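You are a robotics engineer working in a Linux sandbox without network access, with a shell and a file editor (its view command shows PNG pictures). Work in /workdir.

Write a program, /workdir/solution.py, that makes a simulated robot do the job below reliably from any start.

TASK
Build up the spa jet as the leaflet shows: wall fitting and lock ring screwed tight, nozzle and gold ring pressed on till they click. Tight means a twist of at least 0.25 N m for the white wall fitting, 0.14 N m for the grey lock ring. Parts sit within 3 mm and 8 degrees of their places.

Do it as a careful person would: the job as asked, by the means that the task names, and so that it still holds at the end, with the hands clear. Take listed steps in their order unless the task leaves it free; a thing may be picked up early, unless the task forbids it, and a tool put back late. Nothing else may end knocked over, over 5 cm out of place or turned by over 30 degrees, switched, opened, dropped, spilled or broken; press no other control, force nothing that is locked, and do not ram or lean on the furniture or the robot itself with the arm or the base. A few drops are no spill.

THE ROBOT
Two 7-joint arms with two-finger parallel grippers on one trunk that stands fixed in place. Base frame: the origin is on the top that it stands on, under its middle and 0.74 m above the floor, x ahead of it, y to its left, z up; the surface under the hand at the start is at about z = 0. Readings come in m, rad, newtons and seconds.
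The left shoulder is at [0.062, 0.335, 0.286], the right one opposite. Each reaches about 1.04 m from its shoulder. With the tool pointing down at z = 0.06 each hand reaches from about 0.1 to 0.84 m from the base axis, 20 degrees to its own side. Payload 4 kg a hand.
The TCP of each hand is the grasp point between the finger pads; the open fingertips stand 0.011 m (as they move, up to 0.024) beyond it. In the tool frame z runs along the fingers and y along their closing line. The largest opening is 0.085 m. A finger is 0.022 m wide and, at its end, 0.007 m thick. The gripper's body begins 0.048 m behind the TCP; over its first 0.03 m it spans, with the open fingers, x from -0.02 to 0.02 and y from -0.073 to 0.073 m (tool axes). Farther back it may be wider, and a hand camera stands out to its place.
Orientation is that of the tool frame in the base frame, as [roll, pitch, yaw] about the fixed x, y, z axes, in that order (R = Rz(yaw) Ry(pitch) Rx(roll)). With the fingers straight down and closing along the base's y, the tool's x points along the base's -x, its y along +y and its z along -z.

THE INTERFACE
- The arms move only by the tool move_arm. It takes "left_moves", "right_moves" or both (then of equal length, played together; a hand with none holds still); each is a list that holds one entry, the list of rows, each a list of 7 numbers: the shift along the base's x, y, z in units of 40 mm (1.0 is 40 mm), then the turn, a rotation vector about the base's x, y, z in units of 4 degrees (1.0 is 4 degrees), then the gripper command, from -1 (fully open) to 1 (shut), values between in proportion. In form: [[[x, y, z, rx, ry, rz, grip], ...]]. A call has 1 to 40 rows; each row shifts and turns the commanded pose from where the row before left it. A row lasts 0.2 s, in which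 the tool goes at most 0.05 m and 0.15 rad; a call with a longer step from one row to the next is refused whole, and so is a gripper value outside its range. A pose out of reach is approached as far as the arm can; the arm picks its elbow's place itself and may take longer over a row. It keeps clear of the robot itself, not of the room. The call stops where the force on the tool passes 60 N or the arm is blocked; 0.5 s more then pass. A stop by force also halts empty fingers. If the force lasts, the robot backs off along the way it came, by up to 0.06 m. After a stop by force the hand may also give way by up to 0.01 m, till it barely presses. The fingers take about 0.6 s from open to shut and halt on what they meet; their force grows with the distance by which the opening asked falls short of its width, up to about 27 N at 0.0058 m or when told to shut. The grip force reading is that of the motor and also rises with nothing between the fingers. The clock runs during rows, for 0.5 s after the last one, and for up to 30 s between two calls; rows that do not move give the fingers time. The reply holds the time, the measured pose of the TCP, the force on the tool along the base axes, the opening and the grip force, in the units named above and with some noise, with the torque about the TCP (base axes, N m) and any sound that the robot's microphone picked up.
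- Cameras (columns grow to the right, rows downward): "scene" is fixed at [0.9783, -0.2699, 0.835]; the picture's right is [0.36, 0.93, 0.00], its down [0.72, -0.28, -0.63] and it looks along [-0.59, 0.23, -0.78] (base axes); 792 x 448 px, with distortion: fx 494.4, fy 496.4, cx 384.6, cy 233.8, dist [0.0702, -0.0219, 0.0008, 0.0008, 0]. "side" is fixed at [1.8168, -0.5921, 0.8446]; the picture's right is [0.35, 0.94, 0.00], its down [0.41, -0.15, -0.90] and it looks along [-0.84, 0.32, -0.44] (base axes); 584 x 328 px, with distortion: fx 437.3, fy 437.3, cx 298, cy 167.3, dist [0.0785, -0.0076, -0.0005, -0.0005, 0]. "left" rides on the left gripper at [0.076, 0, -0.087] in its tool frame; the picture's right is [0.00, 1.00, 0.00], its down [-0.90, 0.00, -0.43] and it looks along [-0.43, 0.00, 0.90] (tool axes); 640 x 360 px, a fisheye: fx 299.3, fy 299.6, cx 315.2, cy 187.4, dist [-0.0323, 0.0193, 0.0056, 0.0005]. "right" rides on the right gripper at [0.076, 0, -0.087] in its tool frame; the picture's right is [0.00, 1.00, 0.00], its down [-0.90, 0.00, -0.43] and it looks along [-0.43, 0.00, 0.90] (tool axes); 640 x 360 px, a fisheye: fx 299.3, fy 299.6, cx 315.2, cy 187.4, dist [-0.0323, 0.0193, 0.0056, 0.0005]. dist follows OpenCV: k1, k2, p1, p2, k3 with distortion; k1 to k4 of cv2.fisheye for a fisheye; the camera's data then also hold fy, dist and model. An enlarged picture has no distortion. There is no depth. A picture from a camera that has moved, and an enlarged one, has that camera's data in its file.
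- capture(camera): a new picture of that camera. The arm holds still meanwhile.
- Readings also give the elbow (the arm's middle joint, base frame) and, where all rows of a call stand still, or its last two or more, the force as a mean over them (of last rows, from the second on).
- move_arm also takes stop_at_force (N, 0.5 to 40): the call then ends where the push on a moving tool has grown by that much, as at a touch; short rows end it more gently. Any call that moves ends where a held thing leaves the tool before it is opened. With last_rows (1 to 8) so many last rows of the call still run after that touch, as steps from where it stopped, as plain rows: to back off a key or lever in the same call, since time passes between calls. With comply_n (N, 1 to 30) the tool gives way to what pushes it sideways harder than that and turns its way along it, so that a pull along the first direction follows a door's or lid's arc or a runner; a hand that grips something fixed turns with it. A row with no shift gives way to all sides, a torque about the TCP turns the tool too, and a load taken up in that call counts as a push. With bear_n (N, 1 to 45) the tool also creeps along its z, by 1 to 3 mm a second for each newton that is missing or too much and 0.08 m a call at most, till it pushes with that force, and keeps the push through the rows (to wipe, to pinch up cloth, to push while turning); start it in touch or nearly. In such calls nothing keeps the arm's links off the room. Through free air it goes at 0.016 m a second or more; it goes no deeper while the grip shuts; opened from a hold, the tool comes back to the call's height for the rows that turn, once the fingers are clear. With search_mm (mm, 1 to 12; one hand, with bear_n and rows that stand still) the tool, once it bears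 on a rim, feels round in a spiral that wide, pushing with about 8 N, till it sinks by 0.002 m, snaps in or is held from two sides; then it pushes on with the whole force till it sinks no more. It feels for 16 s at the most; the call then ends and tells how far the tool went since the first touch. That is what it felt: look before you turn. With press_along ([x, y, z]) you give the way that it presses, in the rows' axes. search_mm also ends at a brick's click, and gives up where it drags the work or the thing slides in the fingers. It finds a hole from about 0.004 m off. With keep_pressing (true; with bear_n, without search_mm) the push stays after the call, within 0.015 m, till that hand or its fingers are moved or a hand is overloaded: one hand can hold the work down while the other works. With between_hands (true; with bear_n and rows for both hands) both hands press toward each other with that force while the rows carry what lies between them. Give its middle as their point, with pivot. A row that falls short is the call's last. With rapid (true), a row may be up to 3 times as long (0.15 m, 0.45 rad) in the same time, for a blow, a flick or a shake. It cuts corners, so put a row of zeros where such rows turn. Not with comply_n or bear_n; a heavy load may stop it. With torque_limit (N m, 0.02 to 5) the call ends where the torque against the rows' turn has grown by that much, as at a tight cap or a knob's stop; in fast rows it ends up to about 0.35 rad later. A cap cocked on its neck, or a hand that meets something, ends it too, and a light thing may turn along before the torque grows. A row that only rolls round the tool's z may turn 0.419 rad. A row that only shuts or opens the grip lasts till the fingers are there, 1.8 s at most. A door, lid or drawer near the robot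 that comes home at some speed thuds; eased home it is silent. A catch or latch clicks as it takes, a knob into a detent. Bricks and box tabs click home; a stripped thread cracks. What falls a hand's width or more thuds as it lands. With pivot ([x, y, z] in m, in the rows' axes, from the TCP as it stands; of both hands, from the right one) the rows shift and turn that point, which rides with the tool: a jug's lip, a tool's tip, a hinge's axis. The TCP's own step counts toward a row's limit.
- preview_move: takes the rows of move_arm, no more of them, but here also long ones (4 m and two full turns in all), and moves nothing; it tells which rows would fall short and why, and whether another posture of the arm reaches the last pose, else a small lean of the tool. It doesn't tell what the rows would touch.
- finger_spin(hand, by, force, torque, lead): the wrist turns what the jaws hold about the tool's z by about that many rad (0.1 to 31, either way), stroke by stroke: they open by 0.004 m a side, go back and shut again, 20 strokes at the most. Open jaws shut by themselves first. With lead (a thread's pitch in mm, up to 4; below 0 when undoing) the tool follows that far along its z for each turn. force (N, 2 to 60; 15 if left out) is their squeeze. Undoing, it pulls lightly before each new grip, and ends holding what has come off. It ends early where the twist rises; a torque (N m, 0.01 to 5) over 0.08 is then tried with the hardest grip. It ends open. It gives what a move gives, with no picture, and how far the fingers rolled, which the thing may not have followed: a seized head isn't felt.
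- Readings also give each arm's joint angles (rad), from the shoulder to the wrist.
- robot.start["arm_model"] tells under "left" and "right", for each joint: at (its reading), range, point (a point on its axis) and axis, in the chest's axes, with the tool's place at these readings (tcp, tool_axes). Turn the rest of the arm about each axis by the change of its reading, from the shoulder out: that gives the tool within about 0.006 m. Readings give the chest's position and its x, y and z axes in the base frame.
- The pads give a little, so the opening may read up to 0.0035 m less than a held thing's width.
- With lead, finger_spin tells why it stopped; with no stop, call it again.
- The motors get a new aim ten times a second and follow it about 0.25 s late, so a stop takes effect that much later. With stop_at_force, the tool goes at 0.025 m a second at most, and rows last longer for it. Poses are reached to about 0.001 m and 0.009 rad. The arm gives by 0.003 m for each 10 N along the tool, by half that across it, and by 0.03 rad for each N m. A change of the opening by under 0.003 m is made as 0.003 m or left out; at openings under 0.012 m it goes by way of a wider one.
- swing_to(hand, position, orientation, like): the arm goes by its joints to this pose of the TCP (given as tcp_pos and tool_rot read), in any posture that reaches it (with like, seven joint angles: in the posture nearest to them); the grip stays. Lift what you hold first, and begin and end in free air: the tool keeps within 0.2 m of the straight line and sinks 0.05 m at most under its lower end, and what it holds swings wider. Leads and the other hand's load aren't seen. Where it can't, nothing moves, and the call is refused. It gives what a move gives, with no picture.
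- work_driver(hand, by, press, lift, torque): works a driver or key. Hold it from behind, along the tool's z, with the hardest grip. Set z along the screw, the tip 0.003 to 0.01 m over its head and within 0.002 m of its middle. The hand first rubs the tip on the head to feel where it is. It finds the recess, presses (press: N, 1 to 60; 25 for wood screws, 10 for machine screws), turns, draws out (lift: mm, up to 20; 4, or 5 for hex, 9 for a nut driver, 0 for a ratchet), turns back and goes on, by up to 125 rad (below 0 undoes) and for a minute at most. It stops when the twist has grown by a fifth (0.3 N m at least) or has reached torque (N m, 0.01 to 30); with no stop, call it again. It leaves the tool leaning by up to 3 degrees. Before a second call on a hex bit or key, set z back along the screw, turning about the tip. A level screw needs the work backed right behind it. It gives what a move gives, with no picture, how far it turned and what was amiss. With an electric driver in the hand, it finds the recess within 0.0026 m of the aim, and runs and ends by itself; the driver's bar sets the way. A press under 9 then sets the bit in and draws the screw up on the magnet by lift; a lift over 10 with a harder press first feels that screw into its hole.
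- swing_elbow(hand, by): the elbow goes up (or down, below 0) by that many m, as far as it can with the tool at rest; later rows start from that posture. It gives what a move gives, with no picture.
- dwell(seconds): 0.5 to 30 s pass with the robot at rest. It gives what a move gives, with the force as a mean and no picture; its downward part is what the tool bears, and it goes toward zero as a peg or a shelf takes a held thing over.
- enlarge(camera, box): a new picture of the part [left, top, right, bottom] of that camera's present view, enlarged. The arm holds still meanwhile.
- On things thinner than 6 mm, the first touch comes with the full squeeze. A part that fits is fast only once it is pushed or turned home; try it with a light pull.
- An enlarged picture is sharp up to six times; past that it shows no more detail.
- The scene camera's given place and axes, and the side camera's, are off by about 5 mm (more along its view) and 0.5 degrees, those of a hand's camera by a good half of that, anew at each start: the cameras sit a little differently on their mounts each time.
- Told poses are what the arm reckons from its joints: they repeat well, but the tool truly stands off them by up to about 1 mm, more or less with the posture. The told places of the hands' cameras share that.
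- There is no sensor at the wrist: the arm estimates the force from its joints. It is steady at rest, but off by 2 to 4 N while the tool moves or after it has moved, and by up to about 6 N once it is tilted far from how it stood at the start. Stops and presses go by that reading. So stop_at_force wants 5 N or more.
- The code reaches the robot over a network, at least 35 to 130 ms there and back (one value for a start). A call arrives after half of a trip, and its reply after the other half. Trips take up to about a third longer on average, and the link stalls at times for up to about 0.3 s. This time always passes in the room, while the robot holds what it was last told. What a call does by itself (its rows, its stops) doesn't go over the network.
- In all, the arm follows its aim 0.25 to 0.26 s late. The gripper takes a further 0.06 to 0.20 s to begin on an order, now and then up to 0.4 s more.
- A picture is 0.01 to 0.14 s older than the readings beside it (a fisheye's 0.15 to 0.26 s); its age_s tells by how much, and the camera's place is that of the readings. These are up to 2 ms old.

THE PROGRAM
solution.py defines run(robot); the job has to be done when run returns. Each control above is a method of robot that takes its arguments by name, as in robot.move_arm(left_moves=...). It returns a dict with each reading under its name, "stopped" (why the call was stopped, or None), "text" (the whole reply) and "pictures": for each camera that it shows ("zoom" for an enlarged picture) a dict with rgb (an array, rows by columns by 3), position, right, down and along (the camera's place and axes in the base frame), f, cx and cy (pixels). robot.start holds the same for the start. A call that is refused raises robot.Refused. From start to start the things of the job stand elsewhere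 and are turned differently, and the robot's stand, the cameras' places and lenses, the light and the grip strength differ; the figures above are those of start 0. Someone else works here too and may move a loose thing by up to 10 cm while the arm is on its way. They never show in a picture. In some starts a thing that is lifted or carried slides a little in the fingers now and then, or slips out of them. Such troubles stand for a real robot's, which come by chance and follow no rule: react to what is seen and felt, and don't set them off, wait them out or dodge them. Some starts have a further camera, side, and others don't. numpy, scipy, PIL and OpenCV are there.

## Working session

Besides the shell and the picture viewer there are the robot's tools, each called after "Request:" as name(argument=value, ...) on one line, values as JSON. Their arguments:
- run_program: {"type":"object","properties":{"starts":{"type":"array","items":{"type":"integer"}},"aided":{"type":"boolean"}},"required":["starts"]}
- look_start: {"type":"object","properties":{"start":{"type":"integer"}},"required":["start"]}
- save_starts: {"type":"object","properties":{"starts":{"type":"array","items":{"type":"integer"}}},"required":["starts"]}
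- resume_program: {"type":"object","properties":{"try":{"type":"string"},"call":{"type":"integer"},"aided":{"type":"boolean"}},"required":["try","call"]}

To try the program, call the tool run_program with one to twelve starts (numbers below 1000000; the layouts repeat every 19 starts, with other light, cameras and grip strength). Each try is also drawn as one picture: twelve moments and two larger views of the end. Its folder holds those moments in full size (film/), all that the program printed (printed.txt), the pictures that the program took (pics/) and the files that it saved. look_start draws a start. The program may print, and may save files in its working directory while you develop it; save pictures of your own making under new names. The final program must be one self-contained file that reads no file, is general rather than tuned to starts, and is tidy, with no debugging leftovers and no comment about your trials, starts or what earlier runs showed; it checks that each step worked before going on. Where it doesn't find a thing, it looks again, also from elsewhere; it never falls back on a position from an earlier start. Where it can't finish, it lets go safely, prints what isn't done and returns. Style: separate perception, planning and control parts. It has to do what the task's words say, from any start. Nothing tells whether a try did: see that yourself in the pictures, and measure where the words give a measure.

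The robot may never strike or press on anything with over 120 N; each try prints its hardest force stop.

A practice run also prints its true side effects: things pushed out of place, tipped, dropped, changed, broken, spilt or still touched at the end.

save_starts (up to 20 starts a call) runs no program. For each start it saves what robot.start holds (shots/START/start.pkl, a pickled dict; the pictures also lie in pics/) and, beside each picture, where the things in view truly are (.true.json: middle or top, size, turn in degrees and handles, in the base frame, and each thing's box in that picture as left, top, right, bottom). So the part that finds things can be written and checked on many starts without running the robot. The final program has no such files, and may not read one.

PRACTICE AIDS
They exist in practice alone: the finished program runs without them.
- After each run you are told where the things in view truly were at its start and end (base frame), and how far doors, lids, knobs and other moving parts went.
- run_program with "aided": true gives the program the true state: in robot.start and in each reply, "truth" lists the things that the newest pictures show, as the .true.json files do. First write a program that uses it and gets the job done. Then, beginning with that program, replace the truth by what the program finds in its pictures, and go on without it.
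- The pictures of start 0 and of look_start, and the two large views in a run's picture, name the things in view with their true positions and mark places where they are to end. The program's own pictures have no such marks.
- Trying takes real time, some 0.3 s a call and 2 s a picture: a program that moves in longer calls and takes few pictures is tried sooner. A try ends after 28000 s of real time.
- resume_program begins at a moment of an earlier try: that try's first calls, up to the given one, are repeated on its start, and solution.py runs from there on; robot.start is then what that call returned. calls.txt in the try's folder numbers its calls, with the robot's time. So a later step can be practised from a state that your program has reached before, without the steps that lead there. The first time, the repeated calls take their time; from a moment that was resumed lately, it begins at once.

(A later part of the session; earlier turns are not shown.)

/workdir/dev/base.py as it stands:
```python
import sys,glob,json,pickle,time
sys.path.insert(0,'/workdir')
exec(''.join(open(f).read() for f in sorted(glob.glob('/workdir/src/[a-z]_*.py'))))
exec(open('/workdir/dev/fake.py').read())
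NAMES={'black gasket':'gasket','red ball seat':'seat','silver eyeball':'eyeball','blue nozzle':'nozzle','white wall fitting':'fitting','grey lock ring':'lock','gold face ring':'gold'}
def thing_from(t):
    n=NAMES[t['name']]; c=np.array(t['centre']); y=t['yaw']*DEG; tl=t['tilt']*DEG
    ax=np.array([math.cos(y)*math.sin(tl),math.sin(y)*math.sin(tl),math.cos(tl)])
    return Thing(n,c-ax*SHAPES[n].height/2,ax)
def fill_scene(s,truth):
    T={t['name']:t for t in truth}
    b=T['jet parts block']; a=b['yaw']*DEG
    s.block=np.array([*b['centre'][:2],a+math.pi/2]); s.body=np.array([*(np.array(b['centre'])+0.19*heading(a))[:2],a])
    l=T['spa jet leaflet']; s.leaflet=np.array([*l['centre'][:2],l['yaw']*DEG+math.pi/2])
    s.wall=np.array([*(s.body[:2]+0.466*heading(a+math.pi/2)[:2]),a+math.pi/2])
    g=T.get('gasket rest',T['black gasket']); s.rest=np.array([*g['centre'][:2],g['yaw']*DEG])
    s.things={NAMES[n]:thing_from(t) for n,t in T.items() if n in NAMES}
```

```bash
cd /workdir; cat dev/hook.py; cat dev/res.py; cat dev/e17.py; ls runs/052_start426; grep -n "" runs/052_start426/log.txt | sed -n 1,400p | tail -90 | cut -c1-220
```

```text
# ---- dev hook: logging only
import pickle,time,traceback,functools
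_L=open('log.txt','w'); _S=dict(t=0,truth={},n=0,calls=0,depth=0); _PICS=[]
_N={'black gasket':'gasket','red ball seat':'seat','silver eyeball':'eyeball','blue nozzle':'nozzle','white wall fitting':'fitting','grey lock ring':'lock','gold face ring':'gold'}
def _log(*a): print(f"{_S['t']:6.1f} #{_S['calls']}",*a,file=_L,flush=True)
def _mm(v): return '['+' '.join(f'{x*1e3:.1f}' for x in v)+']'
def _th(t):
    if t is None: return 'None'
    T=_S['truth'].get(t.name); s=f"{t.name} foot{_mm(t.foot)} tilt{t.tilt/DEG:.1f}"
    return s+(f" err{_mm(t.middle-T['centre'])} ttilt{T['tilt']}" if T else '')
class _R:
    def __init__(s,r): s._r=r; s.start=r.start; s.Refused=r.Refused
    def __getattr__(s,k):
        f=getattr(s._r,k)
        def g(**a):
            r=f(**a); _S['calls']+=1; _S['t']=r.get('time_s',_S['t'])
            if k in('capture','enlarge'): _S['truth']={_N.get(t['name']):t for t in r.get('truth',[])}
            ex={x:v for x,v in r.items() if not x.startswith(('left_','right_','chest')) and x not in('text','truth','pictures','time_s','stopped','arm_model','taken') and 'joints allow' not in x and not x.startswith(('hardest','stops so')) and not x.startswith('stopped') and k not in('capture','enlarge')}
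            opt={x:round(v,2) for x,v in a.items() if x in('bear_n','search_mm','torque','by') or x=='stop_at_force' and v>10}
            if ex or opt or (r.get('stopped') and 'changed by as much' not in r['stopped']):
                h='left' if 'left_moves' in a or a.get('hand')=='left' else 'right'
                _log('    ',k,opt,'p',_mm(r[h+'_tcp_pos']),'F',r.get(h+'_contact_force'),'w',r[h+'_gripper_width'],('touch' if 'changed by as much' in (r.get('stopped') or '') else r.get('stopped') or '')[:140],ex)
            return r
        return g
def _wrap(cls,name,after=None,before=None):
    f=getattr(cls,name)
    @functools.wraps(f)
    def g(self,*a,**k):
        if before: _log(name,before(self,*a,**k))
        try: r=f(self,*a,**k)
        except Trouble as e:
            if not hasattr(e,'seen'): e.seen=1; _log('  !!',name,type(e).__name__,e)
            raise
        if after: _log(' ',name,after(self,r,*a,**k))
        return r
    setattr(cls,name,g)
def _keep(g,r,tag):
    import os
    os.makedirs('g',exist_ok=True)
    if not hasattr(g,'_id'): _S['n']+=1; g._id=_S['n']; cv2.imwrite(f"g/{g._id}.jpg",g.view.rgb[...,::-1],[1,95])
    v=g.view; _PICS.append(dict(id=g._id,t=_S['t'],eye=v.eye,axes=v.axes,focal=v.focal,centre=v.centre,jaws=(g.jaws.tcp,g.jaws.axes,g.jaws.opening),others=[(o.name,o.foot,o.axis) for o in g.others],thing=(r[0].name,r[0].foot,r[0].axis),q=r[1],tag=tag)); return f"g{g._id}/{len(_PICS)-1}"
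_in=[0]
_m0=Gauge.measure; _s0=Gauge.settle
def _measure(self,*a,**k):
    _in[0]+=1; r=_m0(self,*a,**k); _in[0]-=1; tag=_keep(self,r,'m')
    if r[0].name!='body' or r[1]<0.7: _log('   measure',tag,_th(r[0]),f'q{r[1]:.2f}')
    return r
def _settle(self,*a,**k):
    r=_s0(self,*a,**k)
    if not _in[0]:
        import sys; c=sys._getframe(1).f_code.co_name
        tag=_keep(self,r,'s')
        if c!='<genexpr>': _log('   settle',tag,_th(r[0]),f'q{r[1]:.2f}','moved',_mm(r[0].foot-a[0].foot))
    return r
_c0=Gauge.choose
def _choose(self,*a,**k):
    _in[0]+=1; r=_c0(self,*a,**k); _in[0]-=1; tag=_keep(self,r,'c')
    _log(f'   choose{len(a[0])}',tag,_th(r[0]),f'q{r[1]:.2f}','moved',_mm(r[0].foot-a[0][0].foot))
    return r
Gauge.measure=_measure; Gauge.choose=_choose
_wrap(Finder,'survey',lambda s,r:f"body{np.round(s.scene.body,3)} "+' '.join(n+_mm(t.middle[:2]) for n,t in s.scene.things.items()))
_wrap(Finder,'overview',lambda s,r:len(r))
_wrap(Finder,'calibrate',lambda s,r,a:f"{a.hand} {_mm(a.mount)} {_mm(a.body_axis)}")
_wrap(Finder,'hover',lambda s,r,p,d,y:f"{r.hand} {_mm(p[:2])} {d} yaw{r.pose[3]/DEG:.0f} lean{r.pose[4]/DEG:.0f}")
_wrap(Finder,'locate'); _wrap(Bench,'park'); _wrap(Arm,'move'); _wrap(Handler,'confirm')
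_wrap(Handler,'pick',lambda s,r,t:f"{r[0].hand} yaw{r[1].pose[3]/DEG:.0f} lean{r[1].pose[4]/DEG:.0f} w{r[0].opening*1e3:.1f} held{_mm(r[0].held.foot)} lean_up{upright_lean(r[0].held)/DEG:.1f}")
_wrap(Handler,'set_down',lambda s,r,a,t=0:f"{_mm(a.position)} yaw{a.pose[3]/DEG:.0f} lean{a.pose[4]/DEG:.0f}")
_wrap(Arm,'feel_down',lambda s,r,*a,**k:f"touch={r} "+(f"foot{_mm(s.in_base(s.held).foot)}" if s.held else f"tips{(s.position[2]-fingertip_reach(s.opening))*1e3:.1f}"))
_wrap(Builder,'add',None,lambda s,n:'=========== '+n)
_wrap(Builder,'insert',lambda s,r,a:f"axis{_mm(a.body_axis)} q{np.round(a.posture,1)}")
_wrap(Bench,'unwind',lambda s,r,a,p:f"{a.hand} {r} {np.round(a.posture,1)}",lambda s,a,p:f"{a.hand} {np.round(a.posture,1)}")
_b0=Planner.best_route
def _best(self,*a):
    r=_b0(self,*a)
    if r is None and len(a[4])>len(hand_balls(0.05)): _S['n']+=1; pickle.dump((a,{k:v for k,v in vars(self.scene).items() if k not in('things','stack')},[(t.name,t.foot,t.axis,t.doubt) for t in self.scene.things.values()],list(self.scene.stack)),open(f"noroute{_S['n']}.pkl",'wb'))
    return r
Planner.best_route=_best
_wrap(Builder,'look_on_body',lambda s,r,*a,**k:f"{r[0].hand} {_th(r[1])}")
for _n in('centre','press','screw','align'): _wrap(Builder,_n)
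_wrap(Handler,'shove',lambda s,r,t:_th(t)); _wrap(Handler,'come_down'); _wrap(Handler,'take_off',None,lambda s,a,t:_th(t)); _wrap(Handler,'grip'); _wrap(Arm,'check_hold')
_run=run
def run(robot):
    try: _run(_R(robot))
    except Exception: _log('CRASH',traceback.format_exc()[-700:]); print('CRASH')
    _log('END'); pickle.dump(_PICS,open('fits.pkl','wb'))
_f0=Bench.follow
def _follow(self,arm,route):
    ch=self.planner.chains[arm.hand]; r=_f0(self,arm,route); rr=self.scene.room_to_walls(ch.link_balls(arm.posture)).min()
    if not r or rr<0.005: _log('   drift',arm.hand,r,f'room {rr*1e3:.0f}',np.round(arm.posture,2),_mm(arm.position))
    return r
Bench.follow=_follow

def resumed(robot,n):
    import pickle
    np.set_printoptions(precision=2,suppress=True,linewidth=200)
    g=dict(globals()); exec(open('/workdir/dev/fake.py').read(),g); exec(open('/workdir/dev/base.py').read().split("fake.py').read())")[1],g)
    st=g['load_start'](n)
    for k in ('arm_model','pictures','chest position','chest axes'): robot.start[k]=st[k]
    B=Builder(robot); B.scene.table=np.array([[0,-0.4],[1,0.45]]); g['fill_scene'](B.scene,st['truth'])
    return B
def peek(arm,point,tag,name):
    reply={}
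    c=arm.call
    def call(*a,**k):
        reply.update(c(*a,**k)); return reply
    arm.call=call; arm.enlarged(np.array(point),0.05); arm.call=c
    print(tag,[(np.round(np.array(t['centre'])*1e3),t['tilt']) for t in reply['truth'] if name in t['name']],np.round(arm.position*1e3,1),arm.opening,arm.read('contact_force'))

def run(robot):
    B=resumed(robot,11); arm=B.bench.arms[1]; arm.mount=np.zeros(6); arm.body_axis=np.array([0.6004,-0.0166,0]); 
    import re
    arm.mount=np.array([1.6,0.7,0.9,1.3,0.6,-0.1])*MM
    B.bench.arms[0].parked=True
    S=B.scene
    for n in ('nozzle','gasket','fitting'): S.things.pop(n)
    S.stack+=['nozzle','gasket']
    B.persist(B.add,'fitting'); B.finish()
calls.txt
film
film.png
fits.pkl
g
log.txt
pics
printed.txt
solution.py
26: 168.3 #103      move_arm {'stop_at_force': 24} p [284.2 -100.1 102.9] F [-4.2, -0.8, 2.1] w 0.0115 touch {'heard': 'snap'}
27: 168.3 #103   feel_down touch=True foot[283.4 -99.4 51.6]
28: 174.2 #108 add =========== gasket
29: 179.8 #111   hover right [220.0 201.0] 0.075 yaw120 lean0
30: 179.8 #113    measure g19/20 gasket foot[218.3 197.2 7.5] tilt0.0 err[-0.7 -0.8 -1.0] ttilt0 q0.90
31: 179.8 #113    measure g19/21 gasket foot[217.0 198.5 0.6] tilt0.0 err[-2.0 0.5 -7.9] ttilt0 q0.52
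32: 184.3 #116    measure g20/22 gasket foot[218.2 197.2 7.9] tilt0.0 err[-0.8 -0.8 -0.6] ttilt0 q0.95
33: 188.4 #119   feel_down touch=False tips8.1
34: 188.4 #120    measure g21/23 gasket foot[218.3 197.4 7.6] tilt0.0 err[-0.7 -0.6 0.1] ttilt0 q0.96
35: 190.6 #123    measure g22/24 gasket foot[218.4 197.6 7.7] tilt0.7 err[-0.5 -0.4 -0.8] ttilt0 q0.94
36: 192.2 #124   pick right yaw120 lean0 w8.4 held[-0.1 25.0 24.7] lean_up-0.2
37: 197.3 #127    choose1 g23/25 gasket foot[284.2 -99.6 107.3] tilt1.1 err[-0.8 -0.6 -0.2] ttilt1 q0.92 moved [-0.2 -0.6 0.1]
38: 197.3 #127    choose9 g23/26 body foot[283.6 -100.6 -0.0] tilt0.0 q0.77 moved [0.1 -0.2 0.2]
39: 204.2 #132   feel_down touch=True foot[282.9 -100.6 86.3]
40: 204.2 #132   insert axis[283.6 -100.6 -0.0] q[ 1.4  0.5  0.8  2.1 -0.5  0.7 -1.2]
41: 215.1 #141    choose7 g24/27 gasket foot[283.8 -100.2 83.6] tilt1.0 err[-1.1 -1.1 -0.9] ttilt2 q0.63 moved [0.3 0.4 -0.4]
42: 215.1 #141    measure g24/28 gasket foot[284.6 -99.4 84.1] tilt1.6 err[-0.4 -0.4 -0.4] ttilt2 q0.92
43: 215.1 #141   look_on_body right gasket foot[284.6 -99.4 84.1] tilt1.6 err[-0.4 -0.4 -0.4] ttilt2
44: 215.1 #141 add =========== fitting
45: 224.0 #144   hover right [438.5 231.0] 0.075 yaw120 lean0
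46: 224.0 #146    measure g25/29 fitting foot[437.7 226.6 -0.2] tilt0.0 err[-0.3 -0.4 -0.8] ttilt0 q0.77
47: 224.0 #146    measure g25/30 fitting foot[438.7 224.9 0.2] tilt4.5 err[0.0 -0.9 -0.5] ttilt0 q0.63
48: 238.9 #149    measure g26/31 fitting foot[438.0 226.5 -0.2] tilt0.0 err[-0.0 -0.5 -0.8] ttilt0 q0.85
49: 242.5 #152    measure g27/32 fitting foot[437.9 226.8 -0.4] tilt0.0 err[-0.1 -0.2 -1.0] ttilt0 q0.88
50: 245.3 #155    measure g28/33 fitting foot[437.5 226.5 -0.2] tilt0.4 err[-0.4 -0.4 -0.8] ttilt0 q0.87
51: 247.2 #156   pick right yaw120 lean0 w56.9 held[-0.1 0.4 33.2] lean_up0.4
52: 253.3 #160    choose1 g29/34 fitting foot[284.5 -100.8 107.2] tilt0.5 err[-0.5 0.4 -0.4] ttilt0 q0.85 moved [-0.1 -0.0 0.0]
53: 253.3 #160    choose9 g29/35 body foot[283.6 -100.4 -0.2] tilt0.0 q0.69 moved [0.0 0.2 -0.1]
54: 257.5 #162   feel_down touch=True foot[283.6 -99.9 83.3]
55: 257.5 #162   insert axis[283.6 -100.4 -0.2] q[ 1.4  0.4  0.8  2.2 -0.5  0.7 -1.3]
56: 299.4 #170      finger_spin {'by': 6.8, 'torque': 0.34} p [284.4 -100.8 112.4] F [-0.8, 1.2, -0.3] w 0.0708  {'fingers rolled': 6.807, 'strokes': 4}
57: 333.9 #172      finger_spin {'by': 6.8, 'torque': 0.34} p [283.7 -99.9 110.4] F [-3.4, 1.1, 0.8] w 0.0712  {'fingers rolled': 6.807, 'strokes': 4}
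58: 373.8 #174      finger_spin {'by': 6.8, 'torque': 0.34} p [283.2 -99.8 108.3] F [-3.9, -0.5, -1.0] w 0.0708 the twist at the wrist rose to the torque asked for {'fingers rolled': 5.341, 'strokes': 4}
59: 379.2 #179    choose7 g30/36 fitting foot[283.4 -100.5 73.8] tilt0.4 err[-0.7 -0.4 0.2] ttilt0 q0.87 moved [-0.2 -0.1 0.3]
60: 379.2 #179   look_on_body right fitting foot[283.4 -100.5 73.8] tilt0.4 err[-0.7 -0.4 0.2] ttilt0
61: 379.2 #179 add =========== seat
62: 383.6 #181   hover right [415.4 -83.0] 0.075 yaw-180 lean-0
63: 383.6 #183    measure g31/37 seat foot[417.9 -84.4 -0.5] tilt0.0 err[-0.1 -0.4 -0.5] ttilt0 q0.99
64: 387.8 #186    measure g32/38 seat foot[417.8 -84.2 -0.8] tilt0.0 err[-0.2 -0.2 -0.8] ttilt0 q0.99
65: 390.6 #189    measure g33/39 seat foot[417.7 -84.2 -0.6] tilt0.0 err[-0.3 -0.2 -0.6] ttilt0 q0.98
66: 393.4 #192    measure g34/40 seat foot[417.9 -84.3 -0.7] tilt0.2 err[-1.1 -0.2 -0.7] ttilt0 q0.98
67: 395.0 #193   pick right yaw165 lean0 w31.6 held[-0.0 0.3 36.1] lean_up0.2
68: 396.9 #194      move_arm {} p [373.4 -90.7 163.3] F [-2.2, 0.8, 0.5] w 0.0 stopped in row 7 (right hand): the held thing left the tool; the commanded pose is now the measured one {'heard': 'thud'}
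69: 397.9 #195   !! check_hold Trouble the seat slipped out of the fingers
70: 397.9 #195 add =========== seat
71: 401.9 #197   hover right [373.2 -91.0] 0.075 yaw150 lean-0
72: 404.2 #199   hover right [388.5 -60.1] 0.075 yaw150 lean0
73: 404.2 #201    measure g35/41 seat foot[387.7 -59.8 -0.6] tilt0.0 err[-0.3 -0.8 -0.6] ttilt0 q0.99
74: 404.2 #201   !! pick OutOfReach the fingers can't get at the seat
75: 411.6 #204 add =========== seat
76: 418.4 #207   hover right [387.7 -59.8] 0.075 yaw150 lean0
77: 418.4 #209    measure g36/42 seat foot[387.8 -59.8 -0.5] tilt0.0 err[-0.2 -0.8 -0.5] ttilt0 q0.99
78: 418.4 #209   !! pick OutOfReach the fingers can't get at the seat
79: 425.5 #212 add =========== seat
80: 432.2 #215   hover right [387.8 -59.8] 0.075 yaw150 lean0
81: 432.2 #217    measure g37/43 seat foot[387.7 -59.7 -0.6] tilt0.0 err[-0.3 -0.7 -0.6] ttilt0 q0.99
82: 432.2 #217   !! shove OutOfReach there is no safe route
83: 441.0 #220 add =========== seat
84: 447.7 #223   hover right [387.7 -59.7] 0.075 yaw150 lean0
85: 447.7 #225    measure g38/44 seat foot[387.9 -59.7 -0.7] tilt0.0 err[-0.1 -0.7 -0.7] ttilt0 q0.99
86: 447.7 #225   !! pick OutOfReach the fingers can't get at the seat
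87: 454.9 #228 add =========== seat
88: 461.5 #231   hover right [387.9 -59.7] 0.075 yaw150 lean-0
89: 461.5 #233    measure g39/45 seat foot[387.8 -59.8 -0.6] tilt0.0 err[-0.2 -0.8 -0.6] ttilt0 q0.99
90: 461.5 #233   !! pick OutOfReach the fingers can't get at the seat
91: 468.5 #236 add =========== seat
92: 475.2 #239   hover right [387.8 -59.8] 0.075 yaw150 lean0
93: 475.2 #241    measure g40/46 seat foot[387.8 -59.7 -0.6] tilt0.0 err[-0.2 -0.7 -0.6] ttilt0 q0.99
94: 475.2 #241   !! shove OutOfReach there is no safe route
95: 482.4 #244 add =========== seat
96: 489.0 #247   hover right [387.8 -59.7] 0.075 yaw150 lean0
97: 489.0 #249    measure g41/47 seat foot[387.6 -59.6 -0.5] tilt0.0 err[-0.4 -0.6 -0.5] ttilt0 q0.99
98: 489.0 #249   !! pick OutOfReach the fingers can't get at the seat
99: 496.0 #252 add =========== seat
100: 502.8 #255   hover right [387.6 -59.6] 0.075 yaw150 lean0
101: 502.8 #257    measure g42/48 seat foot[387.6 -59.7 -0.6] tilt0.0 err[-0.4 -0.7 -0.6] ttilt0 q0.98
102: 502.8 #257   !! pick OutOfReach the fingers can't get at the seat
103: 510.8 #260 add =========== seat
104: 518.1 #263   hover right [387.6 -59.7] 0.075 yaw150 lean-0
105: 518.1 #265    measure g43/49 seat foot[387.8 -59.6 -0.6] tilt0.0 err[-0.2 -0.6 -0.6] ttilt0 q0.99
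106: 518.1 #265   !! shove OutOfReach there is no safe route
107: 525.7 #268 add =========== seat
108: 533.1 #271   hover right [387.8 -59.6] 0.075 yaw150 lean-0
109: 533.1 #273    measure g44/50 seat foot[387.7 -60.0 -0.4] tilt0.0 err[-0.3 -1.0 -0.4] ttilt0 q0.99
110: 533.1 #273   !! pick OutOfReach the fingers can't get at the seat
111: 540.7 #276 add =========== seat
112: 547.2 #279   hover right [387.7 -60.0] 0.075 yaw150 lean0
113: 547.2 #281    measure g45/51 seat foot[387.6 -59.8 -0.7] tilt0.0 err[-0.4 -0.8 -0.7] ttilt0 q0.99
114: 547.2 #281   !! pick OutOfReach the fingers can't get at the seat
115: 554.4 #284 END
```

```bash
cd /workdir; sed -n 1,26p runs/052_start426/log.txt | cut -c1-330; ls runs/052_start426/pics | head -20; cat dev/base.py | head -60
```

```text
  23.8 #14   overview 4
  23.8 #14   survey body[ 0.284 -0.098  4.732] seat[415.4 -83.0] nozzle[378.1 -213.5] gold[213.0 -259.0] gasket[220.0 201.0] fitting[438.5 231.0] lock[350.5 -330.5] eyeball[388.8 52.3]
  46.5 #27   calibrate right [-0.5 2.2 2.4 3.1 -2.6 -1.2] [283.6 -100.5 0.0]
  75.5 #43   calibrate left [-1.1 -1.8 1.5 7.9 -0.7 -0.3] [283.7 -101.2 0.0]
  75.5 #43 add =========== nozzle
  80.1 #45   hover left [378.1 -213.5] 0.075 yaw-90 lean0
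  80.1 #47    measure g9/8 nozzle foot[391.2 -208.6 8.7] tilt91.1 err[-0.6 -1.0 -0.6] ttilt90 q0.90
  93.3 #52    measure g10/9 nozzle foot[392.6 -207.9 8.8] tilt89.9 err[0.7 -0.3 -0.2] ttilt90 q0.87
  98.4 #57    measure g11/10 nozzle foot[390.9 -208.9 9.0] tilt89.4 err[-0.9 -1.2 0.1] ttilt90 q0.88
 100.6 #60    measure g12/11 nozzle foot[392.6 -209.1 8.8] tilt88.7 err[-0.1 -1.5 0.1] ttilt89 q0.91
 102.4 #61   pick left yaw29 lean32 w12.7 held[-17.2 -0.7 35.3] lean_up-56.8
 109.6 #65    choose1 g13/12 nozzle foot[545.5 -455.0 29.5] tilt0.6 err[0.4 1.1 0.5] ttilt0 q0.68 moved [0.2 0.0 0.1]
 109.6 #65    choose42 g13/13 nozzle foot[546.4 -455.6 30.1] tilt4.1 err[0.4 1.1 1.1] ttilt0 q0.75 moved [1.1 -0.6 0.7]
 114.2 #67   feel_down touch=True foot[544.9 -455.7 2.1]
 122.2 #73   set_down [519.5 -441.4 83.1] yaw150 lean-53
 137.5 #79   hover right [545.0 -455.6] 0.075 yaw30 lean-0
 137.5 #81    measure g14/14 nozzle foot[545.6 -456.9 0.1] tilt0.0 err[-0.4 -0.9 0.1] ttilt0 q0.87
 142.3 #84    measure g15/15 nozzle foot[545.3 -456.8 0.3] tilt0.0 err[-0.7 -0.8 0.3] ttilt0 q0.87
 145.3 #87    measure g16/16 nozzle foot[545.5 -456.9 0.4] tilt0.0 err[-0.5 -0.9 0.4] ttilt0 q0.92
 147.6 #90    measure g17/17 nozzle foot[545.5 -456.8 0.4] tilt0.9 err[-0.4 0.0 0.4] ttilt1 q0.88
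 149.2 #91   pick right yaw30 lean0 w12.0 held[-0.8 0.1 51.0] lean_up-0.3
 155.7 #95    choose1 g18/18 nozzle foot[282.6 -100.8 104.4] tilt1.1 err[-0.1 -0.8 0.4] ttilt1 q0.84 moved [-0.6 -0.2 -0.2]
 155.7 #95    choose9 g18/19 body foot[283.5 -100.4 -0.2] tilt0.0 q0.78 moved [-0.1 0.2 -0.2]
 165.1 #102   feel_down touch=True foot[283.5 -100.0 60.2]
 165.1 #102   insert axis[283.5 -100.4 -0.2] q[ 1.6  0.5  1.1  2.2 -0.7  0.8 -1.9]
 168.3 #103      move_arm {'stop_at_force': 24} p [284.2 -100.1 102.9] F [-4.2, -0.8, 2.1] w 0.0115 touch {'heard': 'snap'}
000_left.json
000_left.png
000_right.json
000_right.png
000_scene.json
000_scene.png
000_side.json
000_side.png
005_left.json
005_left.png
009_left.json
009_left.png
014_right.json
014_right.png
017_right.json
017_right.png
021_zoom.json
021_zoom.png
022_right.json
022_right.png
import sys,glob,json,pickle,time
sys.path.insert(0,'/workdir')
exec(''.join(open(f).read() for f in sorted(glob.glob('/workdir/src/[a-z]_*.py'))))
exec(open('/workdir/dev/fake.py').read())
NAMES={'black gasket':'gasket','red ball seat':'seat','silver eyeball':'eyeball','blue nozzle':'nozzle','white wall fitting':'fitting','grey lock ring':'lock','gold face ring':'gold'}
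def thing_from(t):
    n=NAMES[t['name']]; c=np.array(t['centre']); y=t['yaw']*DEG; tl=t['tilt']*DEG
    ax=np.array([math.cos(y)*math.sin(tl),math.sin(y)*math.sin(tl),math.cos(tl)])
    return Thing(n,c-ax*SHAPES[n].height/2,ax)
def fill_scene(s,truth):
    T={t['name']:t for t in truth}
    b=T['jet parts block']; a=b['yaw']*DEG
    s.block=np.array([*b['centre'][:2],a+math.pi/2]); s.body=np.array([*(np.array(b['centre'])+0.19*heading(a))[:2],a])
    l=T['spa jet leaflet']; s.leaflet=np.array([*l['centre'][:2],l['yaw']*DEG+math.pi/2])
    s.wall=np.array([*(s.body[:2]+0.466*heading(a+math.pi/2)[:2]),a+math.pi/2])
    g=T.get('gasket rest',T['black gasket']); s.rest=np.array([*g['centre'][:2],g['yaw']*DEG])
    s.things={NAMES[n]:thing_from(t) for n,t in T.items() if n in NAMES}
```

View /workdir/runs/052_start426/film.png

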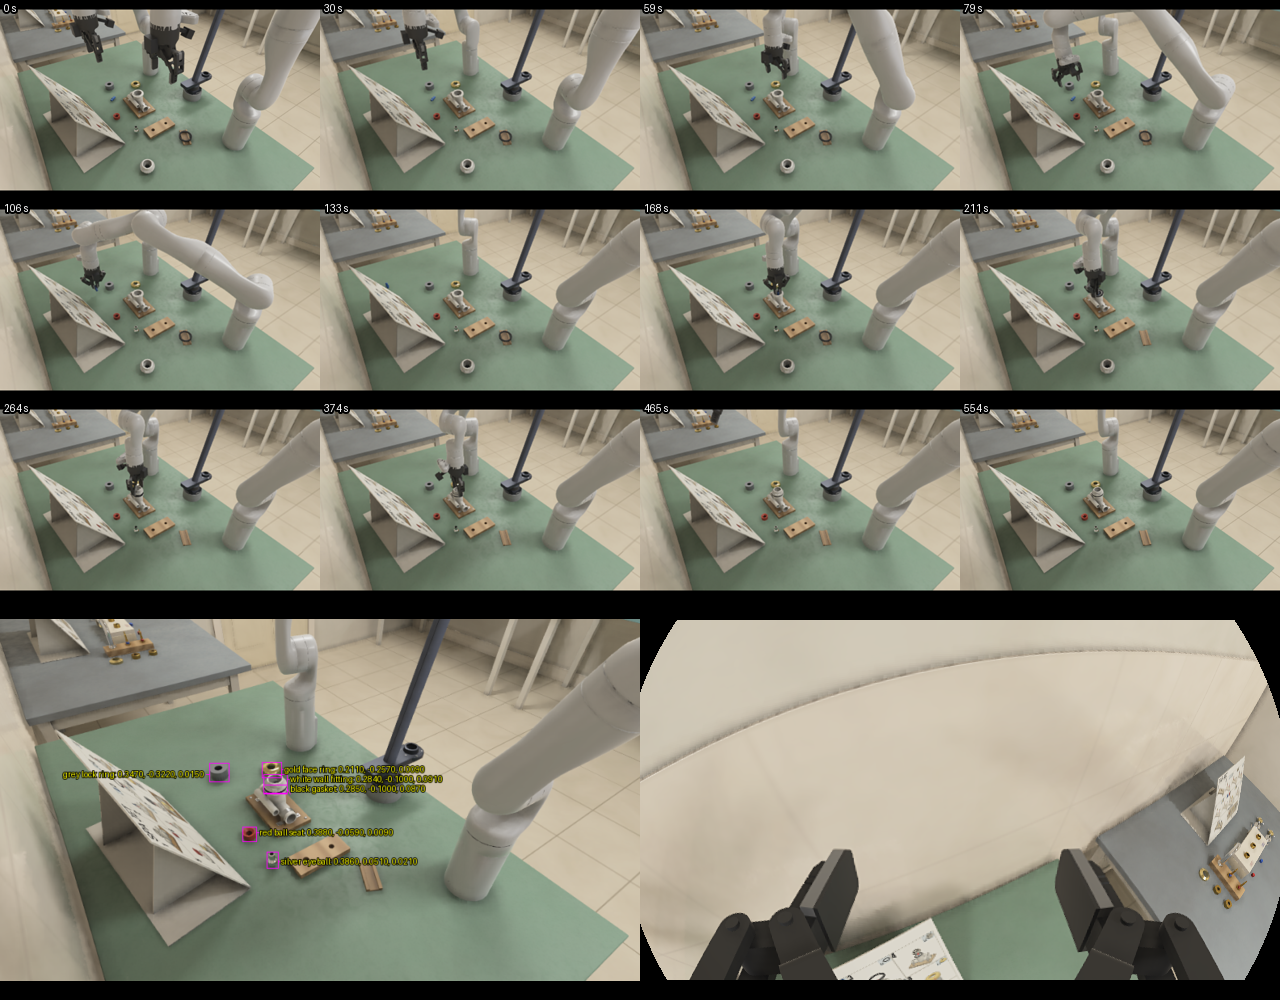

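```bash
cd /workdir; cat src/c_perception.py | sed -n 1,330p
```

```text
# ======================================================================================
# Perception
# ======================================================================================

# Each kind of surface as the logarithm of red/green, blue/green and green, less the green table's.
PALETTE = [(TABLE, 0, 0, 0), (TABLE, 0, 0, -0.5), (RED, 0.82, -0.05, -0.7), (BLUE, -0.18, 0.45, -0.3),
           (GOLD, 0.24, -0.27, 0), (GOLD, 0.12, -0.36, -0.3), (WOOD, 0.33, -0.15, 0), (WOOD, 0.38, -0.17, -0.5),
           (WHITE, 0.17, 0.09, 0.2), (WHITE, 0.18, 0.08, -0.1), (GREY, 0.14, 0.145, -0.05), (GREY, 0.14, 0.13, -0.45),
           (BLACK, 0.15, 0.1, -0.95)]


class View:
    """A picture and its camera. The mount corrects the camera's told place: a shift and a turn in its own axes."""

    def __init__(self, picture, mount=np.zeros(6)):
        told = np.column_stack([picture[key] for key in ("right", "down", "along")])
        self.eye, self.axes = np.array(picture["position"]) + told @ mount[:3], told @ turn(mount[3:])
        self.rgb = picture["rgb"]
        self.size = np.array(self.rgb.shape[1::-1])
        self.focal = np.array([picture["f"], picture.get("fy", picture["f"])])
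        self.centre = np.array([picture["cx"], picture["cy"]])
        self.fisheye = picture.get("model") == "fisheye"
        self.dist = picture.get("dist", np.zeros(4))
        self.kinds = None

    def project(self, points):
        local = (points - self.eye) @ self.axes
        across = np.maximum(np.hypot(local[..., 0], local[..., 1]), 1e-9)
        angle = np.arctan2(across, local[..., 2])
        plain = angle if self.fisheye else np.tan(np.minimum(angle, 1.0))
        terms = self.dist[:4] if self.fisheye else self.dist[:2]
        radius = plain * np.polyval([*terms[::-1], 1], np.minimum(plain, 1.15) ** 2)
        radius = np.where(angle < (1.5 if self.fisheye else 1.0), radius, 10.0)
        return self.centre + self.focal * local[..., :2] * (radius / across)[..., None]

    def shows(self, pixels, border=0):
        return ((pixels >= border) & (pixels <= self.size - 1 - border)).all(-1)

    def pixels_per_metre(self, points):
        return self.focal[0] / np.linalg.norm(points - self.eye, axis=-1)

    def classify(self, robot_balls, jaws=None):
        """Tells the kind of surface at each pixel. What the robot covers counts as hidden."""
        light = np.log(cv2.GaussianBlur(self.rgb.astype(np.float32), (0, 0), 0.7) + 6)
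        tints = np.dstack([light[..., 0] - light[..., 1], light[..., 2] - light[..., 1], 0.12 * light[..., 1]])
        green = (tints[..., 0] + tints[..., 1] < -0.18) & (light[..., 1] > 3.6)
        tints -= np.median(tints[green], axis=0) if green.mean() > 0.01 else np.float32([-0.17, -0.14, 0.6])
        palette = np.float32(PALETTE)[:, 1:] * np.float32([1, 1, 0.12])
        nearest = (2 * tints @ palette.T - (palette ** 2).sum(1)).argmax(2)
        self.kinds = np.uint8([entry[0] for entry in PALETTE])[nearest]
        darker = cv2.morphologyEx(light.max(2), cv2.MORPH_BLACKHAT, np.ones((9, 9), np.uint8))
        self.kinds[(darker > 0.28) & ~np.isin(self.kinds, (RED, BLUE))] = BLACK
        self.kinds[self.rgb.max(2) < 8] = HIDDEN
        for finger in jaws.fingers() if jaws else ():
            self.hide(finger)
        for ball in robot_balls:
            distance = np.linalg.norm(ball[:3] - self.eye)
            if distance > 1.5 * ball[3]:
                self.hide(ball[:3] + ring(1.1 * ball[3], 0, 12) @ Thing("", ball[:3], unit(ball[:3] - self.eye)).axes.T)
        return self

    def copy(self):
        other = copy.copy(self)
        other.kinds = self.kinds.copy()
        return other

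    def hide(self, points):
        pixels = self.project(points)
        pixels = pixels[np.abs(pixels).max(1) < 2500]
        if len(pixels) > 2:
            hull = cv2.convexHull(np.round(pixels).astype(np.int32))
            cv2.fillConvexPoly(self.kinds, hull, HIDDEN)
            cv2.polylines(self.kinds, [hull], True, HIDDEN, 3)

    def light_at(self, grid):
        """The logarithm of the colour at each point of a grid."""
        light = np.log(cv2.GaussianBlur(self.rgb.astype(np.float32), (0, 0), 0.8) + 15)
        return cv2.remap(light, np.float32(self.project(grid)), None, cv2.INTER_LINEAR, borderMode=cv2.BORDER_REPLICATE)

    def kind_at(self, points):
        pixels = self.project(points)
        columns, rows = np.moveaxis(np.clip(np.round(pixels).astype(int), 0, self.size - 1), -1, 0)
        return np.where(self.shows(pixels), self.kinds[rows, columns], HIDDEN)


# ---- Finding things by their colours -------------------------------------------------

def placed(points, places):
    """Points of a thing's own frame as they stand at each of the places (x, y, yaw)."""
    x, y, yaw = np.atleast_2d(places).T[:, :, None]
    return np.stack(np.broadcast_arrays(x + points[:, 0] * np.cos(yaw) - points[:, 1] * np.sin(yaw),
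                                        y + points[:, 0] * np.sin(yaw) + points[:, 1] * np.cos(yaw), points[:, 2]), -1)


def share_showing(views, points, kinds, unseen=0.0):
    """The share of the points (last axis) at which the views show one of the kinds; sharper views count more."""
    wanted = np.isin(np.arange(HIDDEN + 1), kinds)
    hits, weights = 0.0, 0.0
    for view in views:
        shown, weight = view.kind_at(points), view.pixels_per_metre(points[..., 0, :]) ** 2
        hits = hits + weight * wanted[shown].mean(-1)
        weights = weights + weight * (shown != HIDDEN).mean(-1)
    return (hits + 1e4 * unseen) / (weights + 1e4)


def agreement(views, places, pattern):
    """How well a pattern, a list of (points, kinds expected there), shows at each of the places."""
    scores = np.ones(len(places))
    for index, (points, kinds) in enumerate(pattern):
        alive = scores > 0.12
        scores[~alive] = 0
        scores[alive] *= share_showing(views, placed(points, places[alive]), kinds, unseen=0.6 * bool(index))
    return scores


def polish(views, place, pattern, step, yaw_step):
    """The middle of the best places around a place, and their score."""
    offsets = np.arange(-4, 5)
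    places = place + lattice(step * offsets, step * offsets, yaw_step * offsets if yaw_step else [0])
    scores = agreement(views, places, pattern)
    return places[scores >= 0.96 * scores.max()].mean(0), scores.max()


def all_but(*kinds):
    return [kind for kind in range(HIDDEN) if kind not in kinds]


def sides_of(half_length, half_width, height):
    """Points along the long sides of a box, and points along its ends."""
    along, across = np.linspace(-0.8, 0.8, 5), np.linspace(-0.6, 0.6, 3)
    return (lattice(along * half_length, [-half_width, half_width], [height]),
            lattice([-half_length, half_length], across * half_width, [height]))


def box_pattern(half_length, half_width, height, margin, inside):
    return ([(points, inside) for points in sides_of(half_length - margin, half_width - margin, height)]
            + [(points, all_but(WOOD)) for points in sides_of(half_length + margin, half_width + margin, height / 2)])


def leaflet_face(across, heights):
    """Points in the plane of the leaflet's front face; the leaflet's own x points to its back."""
    points = lattice([0], across, heights)
    points[:, 0] = -0.096 + 0.57 * points[:, 2]
    return points


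def leaflet_pattern(margin):
    along, heights = np.linspace(-0.19, 0.19, 8), [0.02, 0.05, 0.08, 0.11]
    paper = (WHITE, GREY)
    return [(leaflet_face(along, [margin]), paper), (lattice([-0.096 - margin], along, [0]), [TABLE]),
            (leaflet_face([margin - 0.21, 0.21 - margin], heights), paper),
            (leaflet_face([-margin - 0.21, 0.21 + margin], heights), [TABLE]),
            (leaflet_face(along[::2], [0.06, 0.14, 0.22]), all_but(TABLE))]


def find_table(views):
    """The table's extent, as its lowest and highest x and y."""
    steps = np.arange(-200, 320) * 0.005
    points = lattice(steps, steps, [0])[:, None]
    green = np.uint8(share_showing(views, points, [TABLE]) > 0.5).reshape(len(steps), -1)
    green = cv2.morphologyEx(green, cv2.MORPH_OPEN, np.ones((5, 5), np.uint8))
    _, patches, stats, _ = cv2.connectedComponentsWithStats(cv2.dilate(green, np.ones((25, 25), np.uint8)))
    if len(stats) < 2:
        return None
    green[patches != 1 + stats[1:, cv2.CC_STAT_AREA].argmax()] = 0
    return np.array([steps[np.flatnonzero(green.sum(axis) >= 12)[[0, -1]]] for axis in (1, 0)]).T


def on_table(table, step, border=0.0):
    return lattice(*(np.arange(low + border, high - border, step) for low, high in table.T), [0.0])


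def find_box(views, starts, yaws, patterns, step):
    """The best place for a thing of two patterns, a lenient one for the search and a close one; else None."""
    places = np.vstack([starts + [0, 0, yaw] for yaw in yaws])
    scores = agreement(views, places, patterns[0])
    if not scores.max(initial=0) > 0.12:
        return None
    place, _ = polish(views, places[scores.argmax()], patterns[0], step / 2, (yaws[1] - yaws[0]) / 3)
    closer, score = polish(views, place, patterns[1], step / 4, (yaws[1] - yaws[0]) / 6)
    return closer if score > 0.12 else place


def find_leaflet(views, table):
    starts = on_table(table, 0.02, border=0.07)
    starts = starts[share_showing(views, placed(ring(0.03, 0.05, 4), starts), [TABLE], unseen=0.0) < 0.4]
    return find_box(views, starts, np.arange(48) * 7.5 * DEG, [leaflet_pattern(0.018), leaflet_pattern(0.006)], 0.02)


def wall_behind(leaflet, table):
    """The wall runs along the table's edge behind the leaflet."""
    direction = round(leaflet[2] / (math.pi / 2)) * math.pi / 2
    return np.array([*table[(table @ heading(direction)[:2]).argmax()], direction])


def hide_leaflet(views, leaflet):
    section = np.array([[-0.098, 0, 0], [0.098, 0, 0], [0.055, 0, 0.27]])
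    corners = np.vstack([section + [0, across, 0] for across in np.linspace(-0.214, 0.214, 9)])
    outline = np.vstack([corners, (corners + np.roll(corners.reshape(-1, 3, 3), 1, 1).reshape(-1, 3)) / 2])
    for view in views:
        for first in range(0, 24, 3):
            strip = np.r_[first:first + 6, 27 + first:33 + first]
            view.hide(placed(outline[strip], leaflet)[0])


def in_the_open(scene, step):
    """Places on the table that are clear of its edges, the leaflet and the wall."""
    places = on_table(scene.table, step, border=0.03)
    return places[scene.room_to_walls(np.insert(places, 3, 0.0, axis=1)) > 0]


def find_body(views, starts):
    starts = starts[share_showing(views, placed(ring(0.024, FLANGE_HEIGHT, 8), starts), (WHITE, GREY)) > 0.6]
    length, width, height = BOARD
    patterns = [[(ring(0.029 - margin, FLANGE_HEIGHT, 12), (WHITE, GREY)),
                 (lattice([margin - length, length - margin], [margin - width, -0.025, 0.025, width - margin], [height]),
                  (WOOD, GOLD)),
                 (lattice(np.linspace(-0.07, 0.07, 6), [margin - width, width - margin], [height]), all_but(TABLE)),
                 *[(points, all_but(WOOD)) for points in sides_of(length + margin, width + margin, height / 2)]]
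                for margin in (0.008, 0.004)]
    place = find_box(views, starts, np.arange(18) * 10 * DEG, patterns, 0.008)
    if place is None:
        return None
    places = place + np.outer([0, 1], [0, 0, math.pi])
    air_pipe = lattice([-0.045, -0.038, 0.038, 0.045], AIR_PIPE_OFFSET + np.array([0, 0.005]), [0.052])
    return places[share_showing(views, placed(air_pipe, places), (WHITE, GREY)).argmax()]


def find_block(views, starts):
    starts = starts[share_showing(views, placed(ring(0.018, 0.015, 8), starts), (WOOD, GOLD)) > 0.7]
    patterns = [box_pattern(*BLOCK, margin, (WOOD, GOLD)) for margin in (0.008, 0.004)]
    return find_box(views, starts, np.arange(18) * 10 * DEG, patterns, 0.008)


def find_rest(views, starts):
    patterns = [[(lattice([-0.04 + margin, -0.012, 0.012, 0.04 - margin], [margin - 0.018, 0.018 - margin], [0.008]), (WOOD, GOLD)),
                 *[(points, all_but(WOOD, GOLD)) for points in sides_of(0.04 + margin, 0.018 + margin, 0.006)]]
                for margin in (0.005, 0.002)]
    return find_box(views, starts, np.arange(18) * 10 * DEG, patterns, 0.004)


def part_pattern(name):
    shape = SHAPES[name]
    if name == "gasket":
        return [(ring(0.026, 0.011, 16), shape.colours), (ring(0.012, 0.006, 8), all_but(*shape.colours)),
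                (ring(0.038, 0.006, 12), all_but(*shape.colours))]
    height = 0.009 if name == "nozzle" else 0.6 * shape.height
    inside = np.vstack([ring(share * shape.radius, height, 8) for share in (0.5, 0.8)])
    around = ring(math.hypot(shape.radius, shape.height / 2) + 0.008, height / 2, 16)
    alike = (WHITE, GREY, BLACK) if name in ("fitting", "lock") else shape.colours
    return [(inside, shape.colours), *2 * [(around, all_but(*alike))]]


def find_part(views, name, starts, count=3):
    """The places, best first, where the views show the colours of a part."""
    pattern, found = part_pattern(name), []
    starts = starts[share_showing(views, placed(pattern[0][0][::4], starts), pattern[0][1]) > 0.2]
    scores = agreement(views, starts, pattern)
    for points, _ in (pattern[0], pattern[-1]):
        scores *= np.max([(view.kind_at(placed(points, starts)) != HIDDEN).mean(1) for view in views], axis=0) ** 2
    while len(found) < count and scores.max(initial=0) > 0.1:
        best = starts[scores.argmax()]
        found.append(polish(views, best, pattern, 0.0015, 0)[0])
        scores[np.linalg.norm(starts - best, axis=1) < 0.02 + SHAPES[name].radius] = 0
    return found


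def hide_box(views, place, box, margin):
    corners = lattice(np.linspace(-1, 1, 3) * (box[0] + margin), np.array([-1, 1]) * (box[1] + margin), [0, box[2]])
    for view in views:
        view.hide(placed(corners, place)[0])


def hide_cylinder(views, centre, radius, top, bottom=0.0):
    for view in views:
        view.hide([*centre[:2], 0] + np.vstack([ring(radius, level, 12) for level in (bottom, top)]))


def hide_beyond_table(views, table):
    (left, near), (right, far) = table + [[0.02], [-0.02]]
    corners = np.array([[left, near, 0], [right, near, 0], [right, far, 0], [left, far, 0]])
    rim = np.linspace(corners, np.roll(corners, -1, 0), 60, axis=1).reshape(-1, 3)
    for view in views:
        inside = cv2.fillPoly(np.zeros_like(view.kinds), [np.round(view.project(rim)).astype(np.int32)], 1)
        view.kinds[inside == 0] = HIDDEN


def sight(views, scene, name, starts):
    """The places where the views show a part, best first.

    What is known and might look like the part is covered; places on the wooden supports come last.
    """
    views = [view.copy() for view in views]
    if scene.leaflet is not None:
        hide_leaflet(views, scene.leaflet)
    hide_beyond_table(views, scene.table)
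    if name in ("seat", "nozzle"):
        return find_part(views, name, starts)
    for place, box in scene.pipes:
        hide_box(views, place, box, 0.003)
    hide_cylinder(views, scene.body, 0.032, scene.stack_top)
    for thing in scene.things.values():
        if thing.name != name and (name != "gold" or thing.name == "eyeball"):
            hide_cylinder(views, thing.middle, thing.spread + 0.004, thing.top)
    anywhere = find_part(views, name, starts)
    for support in {"gasket": ("board", "block"), "fitting": ("board",), "lock": ("board",)}.get(name, scene.supports):
        if support in scene.supports:
            hide_box(views, *scene.supports[support], 0.006)
    found = find_part(views, name, starts)
    return found + [place for place in anywhere if all(np.linalg.norm(place - other) > 0.02 for other in found)]


def changes(pairs, grid):
    """For each point of a grid, the share of the pairs of views in which something has come there."""
    changed, seen = 0.0, 0.0
    for before, now in pairs:
        kinds, difference = now.kind_at(grid), now.light_at(grid) - before.light_at(grid)
        without_shadows = np.abs(difference - cv2.GaussianBlur(difference, (0, 0), 9)).max(2)
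        shown = (kinds != HIDDEN) & (before.kind_at(grid) != HIDDEN)
        changed, seen = changed + shown * (without_shadows > 0.15) * ~np.isin(kinds, (TABLE, WOOD)), seen + shown
    return changed / np.maximum(seen, 2)


def find_newcomers(pairs, scene, name, step=0.002):
    """The points round the body, best first, where something of a part's size has come.

    A pair is an earlier and a new view from one place.
    """
```

```bash
cd /workdir; sed -n 330,420p src/c_perception.py; cat dev/fake.py | head -70; cat runs/052_start426/calls.txt | sed -n 190,204p | cut -c1-200
```

```text
    """
    hide_cylinder([now for _, now in pairs], scene.body, 0.029, scene.stack_top, FLANGE_HEIGHT)
    flat = around(scene.body, 0.2, step)
    flat = flat.reshape(math.isqrt(len(flat)), -1, 3)
    grids = np.array([flat + height * UP for height in (0.008, 0.02, 0.032, 0.044, 0.056, 0.068)])
    size = round(max(2 * SHAPES[name].radius, SHAPES[name].height) / step) | 1
    scores, found = np.array([cv2.blur(changes(pairs, grid) ** 2, (size, size)) for grid in grids]), []
    while len(found) < 3 and scores.max() > 0.03:
        found.append(grids[np.unravel_index(scores.argmax(), scores.shape)])
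        scores[:, np.linalg.norm(flat[..., :2] - found[-1][:2], axis=2) < 0.04] = 0
    return found


def has_its_colour(view, thing):
    inside = thing.foot + ring(*thing.shape.outline.mean(0), 16) @ thing.axes.T
    return share_showing([view], inside, thing.shape.colours) > 0.3


def around(point, reach, step=0.003):
    offsets = np.arange(-reach, reach + step / 2, step)
    return lattice(point[0] + offsets, point[1] + offsets, [0.0])


def note_sighting(views, scene, name, place):
    scene.things[name] = resting(name, place)
    scene.things[name].doubt = 0.016 if name == "nozzle" else 0.008
    if name == "gasket":
        rest = find_rest(views, np.vstack([around(spot, 0.012, 0.004) for spot in (place, scene.rest) if spot is not None]))
        scene.rest = scene.rest if rest is None else rest
        scene.things[name].foot[2] = max(scene.levels_near(place, 0.005))


def follow_moved_parts(view, scene, leave_out):
    """Notes anew the parts whose places the view shows as bare table."""
    for name, thing in list(scene.things.items()):
        if name != leave_out and share_showing([view], thing.middle + ring(0.6 * thing.shape.radius, 0, 12), [TABLE]) > 0.85:
            for place in sight([view], scene, name, around(thing.middle, 0.12, 0.004))[:1]:
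                note_sighting([view], scene, name, place)


# ---- Measuring things by their edges -------------------------------------------------

@dataclass
class Jaws:
    """The gripper as it stood for a picture."""
    tcp: np.ndarray
    axes: np.ndarray
    opening: float

    def fingers(self):
        """Points around each finger."""
        points = lattice([-0.015, 0, 0.015], self.opening / 2 + np.array([-0.004, 0.017]),
                         fingertip_reach(self.opening) + np.array([0.004, -0.02, -0.045]))
        return [self.tcp + (points * [1, side, 1]) @ self.axes.T for side in (-1, 1)]

    def contains(self, points):
        x, y, z = np.moveaxis(np.abs((points - self.tcp) @ self.axes + [0, 0, 1]) - [0, self.opening / 2, 1], -1, 0)
        back, splay = fingertip_reach(self.opening) - z, (self.opening / 2 - 0.0052) / 0.045
        finger = (x < 0.012) & (y > -0.0005) & (y < np.where(back < 0.005, 0.008, 0.016)) & (back > -0.001)
        return finger | ((x < 0.021) & (y < 0.04) & (back > 0.034) & (y > (0.034 - back) * splay))


class Gauge:
    """Measures turned parts in an enlarged picture by laying their edges on the picture's."""

    def __init__(self, view, jaws=None, others=()):
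        self.view, self.jaws, self.others = view, jaws, list(others)
        self.image = cv2.GaussianBlur(np.sqrt(view.rgb.astype(np.float32)) * 22, (0, 0), 1.3)
        self.maps = None

    def visible_edges(self, thing):
        """Points of a thing's edges that the picture shows, their pixels, and the edges' normals in the picture.

        Edges that fall together count once.
        """
        axes, eye = thing.axes, self.view.eye
        points, directions = thing.shape.edges((eye - thing.foot) @ axes)
        if thing.name == "eyeball" and thing.bottom < 0.005:
            mirrored = thing.shape.mirror_edges((eye - thing.foot) @ axes, UP @ axes)
            points, directions = map(np.vstack, zip((points, directions), mirrored))
        points, directions = thing.foot + points @ axes.T, directions @ axes.T / np.linalg.norm(directions, axis=1)[:, None]
        rays = (eye - points) / np.linalg.norm(eye - points, axis=1)[:, None]
        pixels = self.view.project(points)
        seen = self.view.shows(pixels, border=6)
        near, far = np.arange(0.6, 60, 0.7) * MM, np.arange(1, 100, 1.6) * MM
        for solid, steps in [(thing, near)] + [(other, far) for other in self.others]:
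            probes = ((points[seen] - solid.foot) @ solid.axes)[:, None] + steps[:, None] * (rays[seen] @ solid.axes)[:, None]
            seen[seen] = ~solid.shape.contains(probes).any(1)
        if self.jaws is not None:
            seen[seen] = ~self.jaws.contains(points[seen, None] + (1.4 * far[:, None] - far[0]) * rays[seen, None]).any(1)
        cells = np.round(pixels[seen] / (0.8 * MM * self.view.pixels_per_metre(thing.middle)))
import pickle,json,glob,sys,time
def load_start(s):
    st=pickle.load(open(f'/workdir/shots/{s}/start.pkl','rb'))
    T={}
    for f in sorted(glob.glob(f'/workdir/shots/{s}/pics/*.true.json')):
        for t in json.load(open(f))['things']: T[t['name']]=t
    st['truth']=list(T.values()); return st
class Fake:
    class Refused(Exception): pass
    def __init__(s,start):
        s.start=start; s.ch={h:Chain(start,h) for h in HANDS}; s.q={h:np.array(start[h+'_joint angles']) for h in HANDS}; s.w={h:0.085 for h in HANDS}; s.t=0
    def rd(s):
        r={'stopped':None,'time_s':s.t}
        for h in HANDS:
            p,R,_,_=s.ch[h].forward(s.q[h]); r[h+'_tcp_pos']=p[0]; r[h+'_tool_rot']=Rotation.from_matrix(R[0]).as_euler('xyz'); r[h+'_joint angles']=s.q[h]; r[h+'_gripper_width']=s.w[h]
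        return r
    def swing_to(s,hand,position,orientation,like):
        s.q[hand]=np.array(like); s.t+=5; return s.rd()
    def move_arm(s,left_moves=None,right_moves=None,**k):
        for h,m in (('left',left_moves),('right',right_moves)):
            if m is None: continue
            p,R,_,_=s.ch[h].forward(s.q[h]); p=p[0]; R=R[0]
            for row in m[0]:
                p=p+0.04*np.array(row[:3]); R=turn(4*DEG*np.array(row[3:6]))@R
                yaw=math.atan2(-R[0,1],R[1,1]); pose=np.array([*p,yaw,math.atan2(R[:,2]@heading(yaw),-R[2,2])])
                s.q[h]=s.ch[h].follow(s.q[h][None],pose[None],5)[0][0]; s.w[h]=(1-row[6])/2*0.085; s.t+=0.2
        s.t+=0.7
        return s.rd()
190 392.6 s move_arm
191 393.4 s move_arm
192 393.5 s enlarge
193 395.0 s move_arm
194 396.9 s move_arm
195 397.9 s move_arm
196 399.9 s move_arm
197 401.9 s move_arm
198 402.0 s capture
199 404.2 s move_arm
200 404.3 s capture
201 404.5 s enlarge
202 408.2 s move_arm
203 410.4 s move_arm
204 411.6 s move_arm
```

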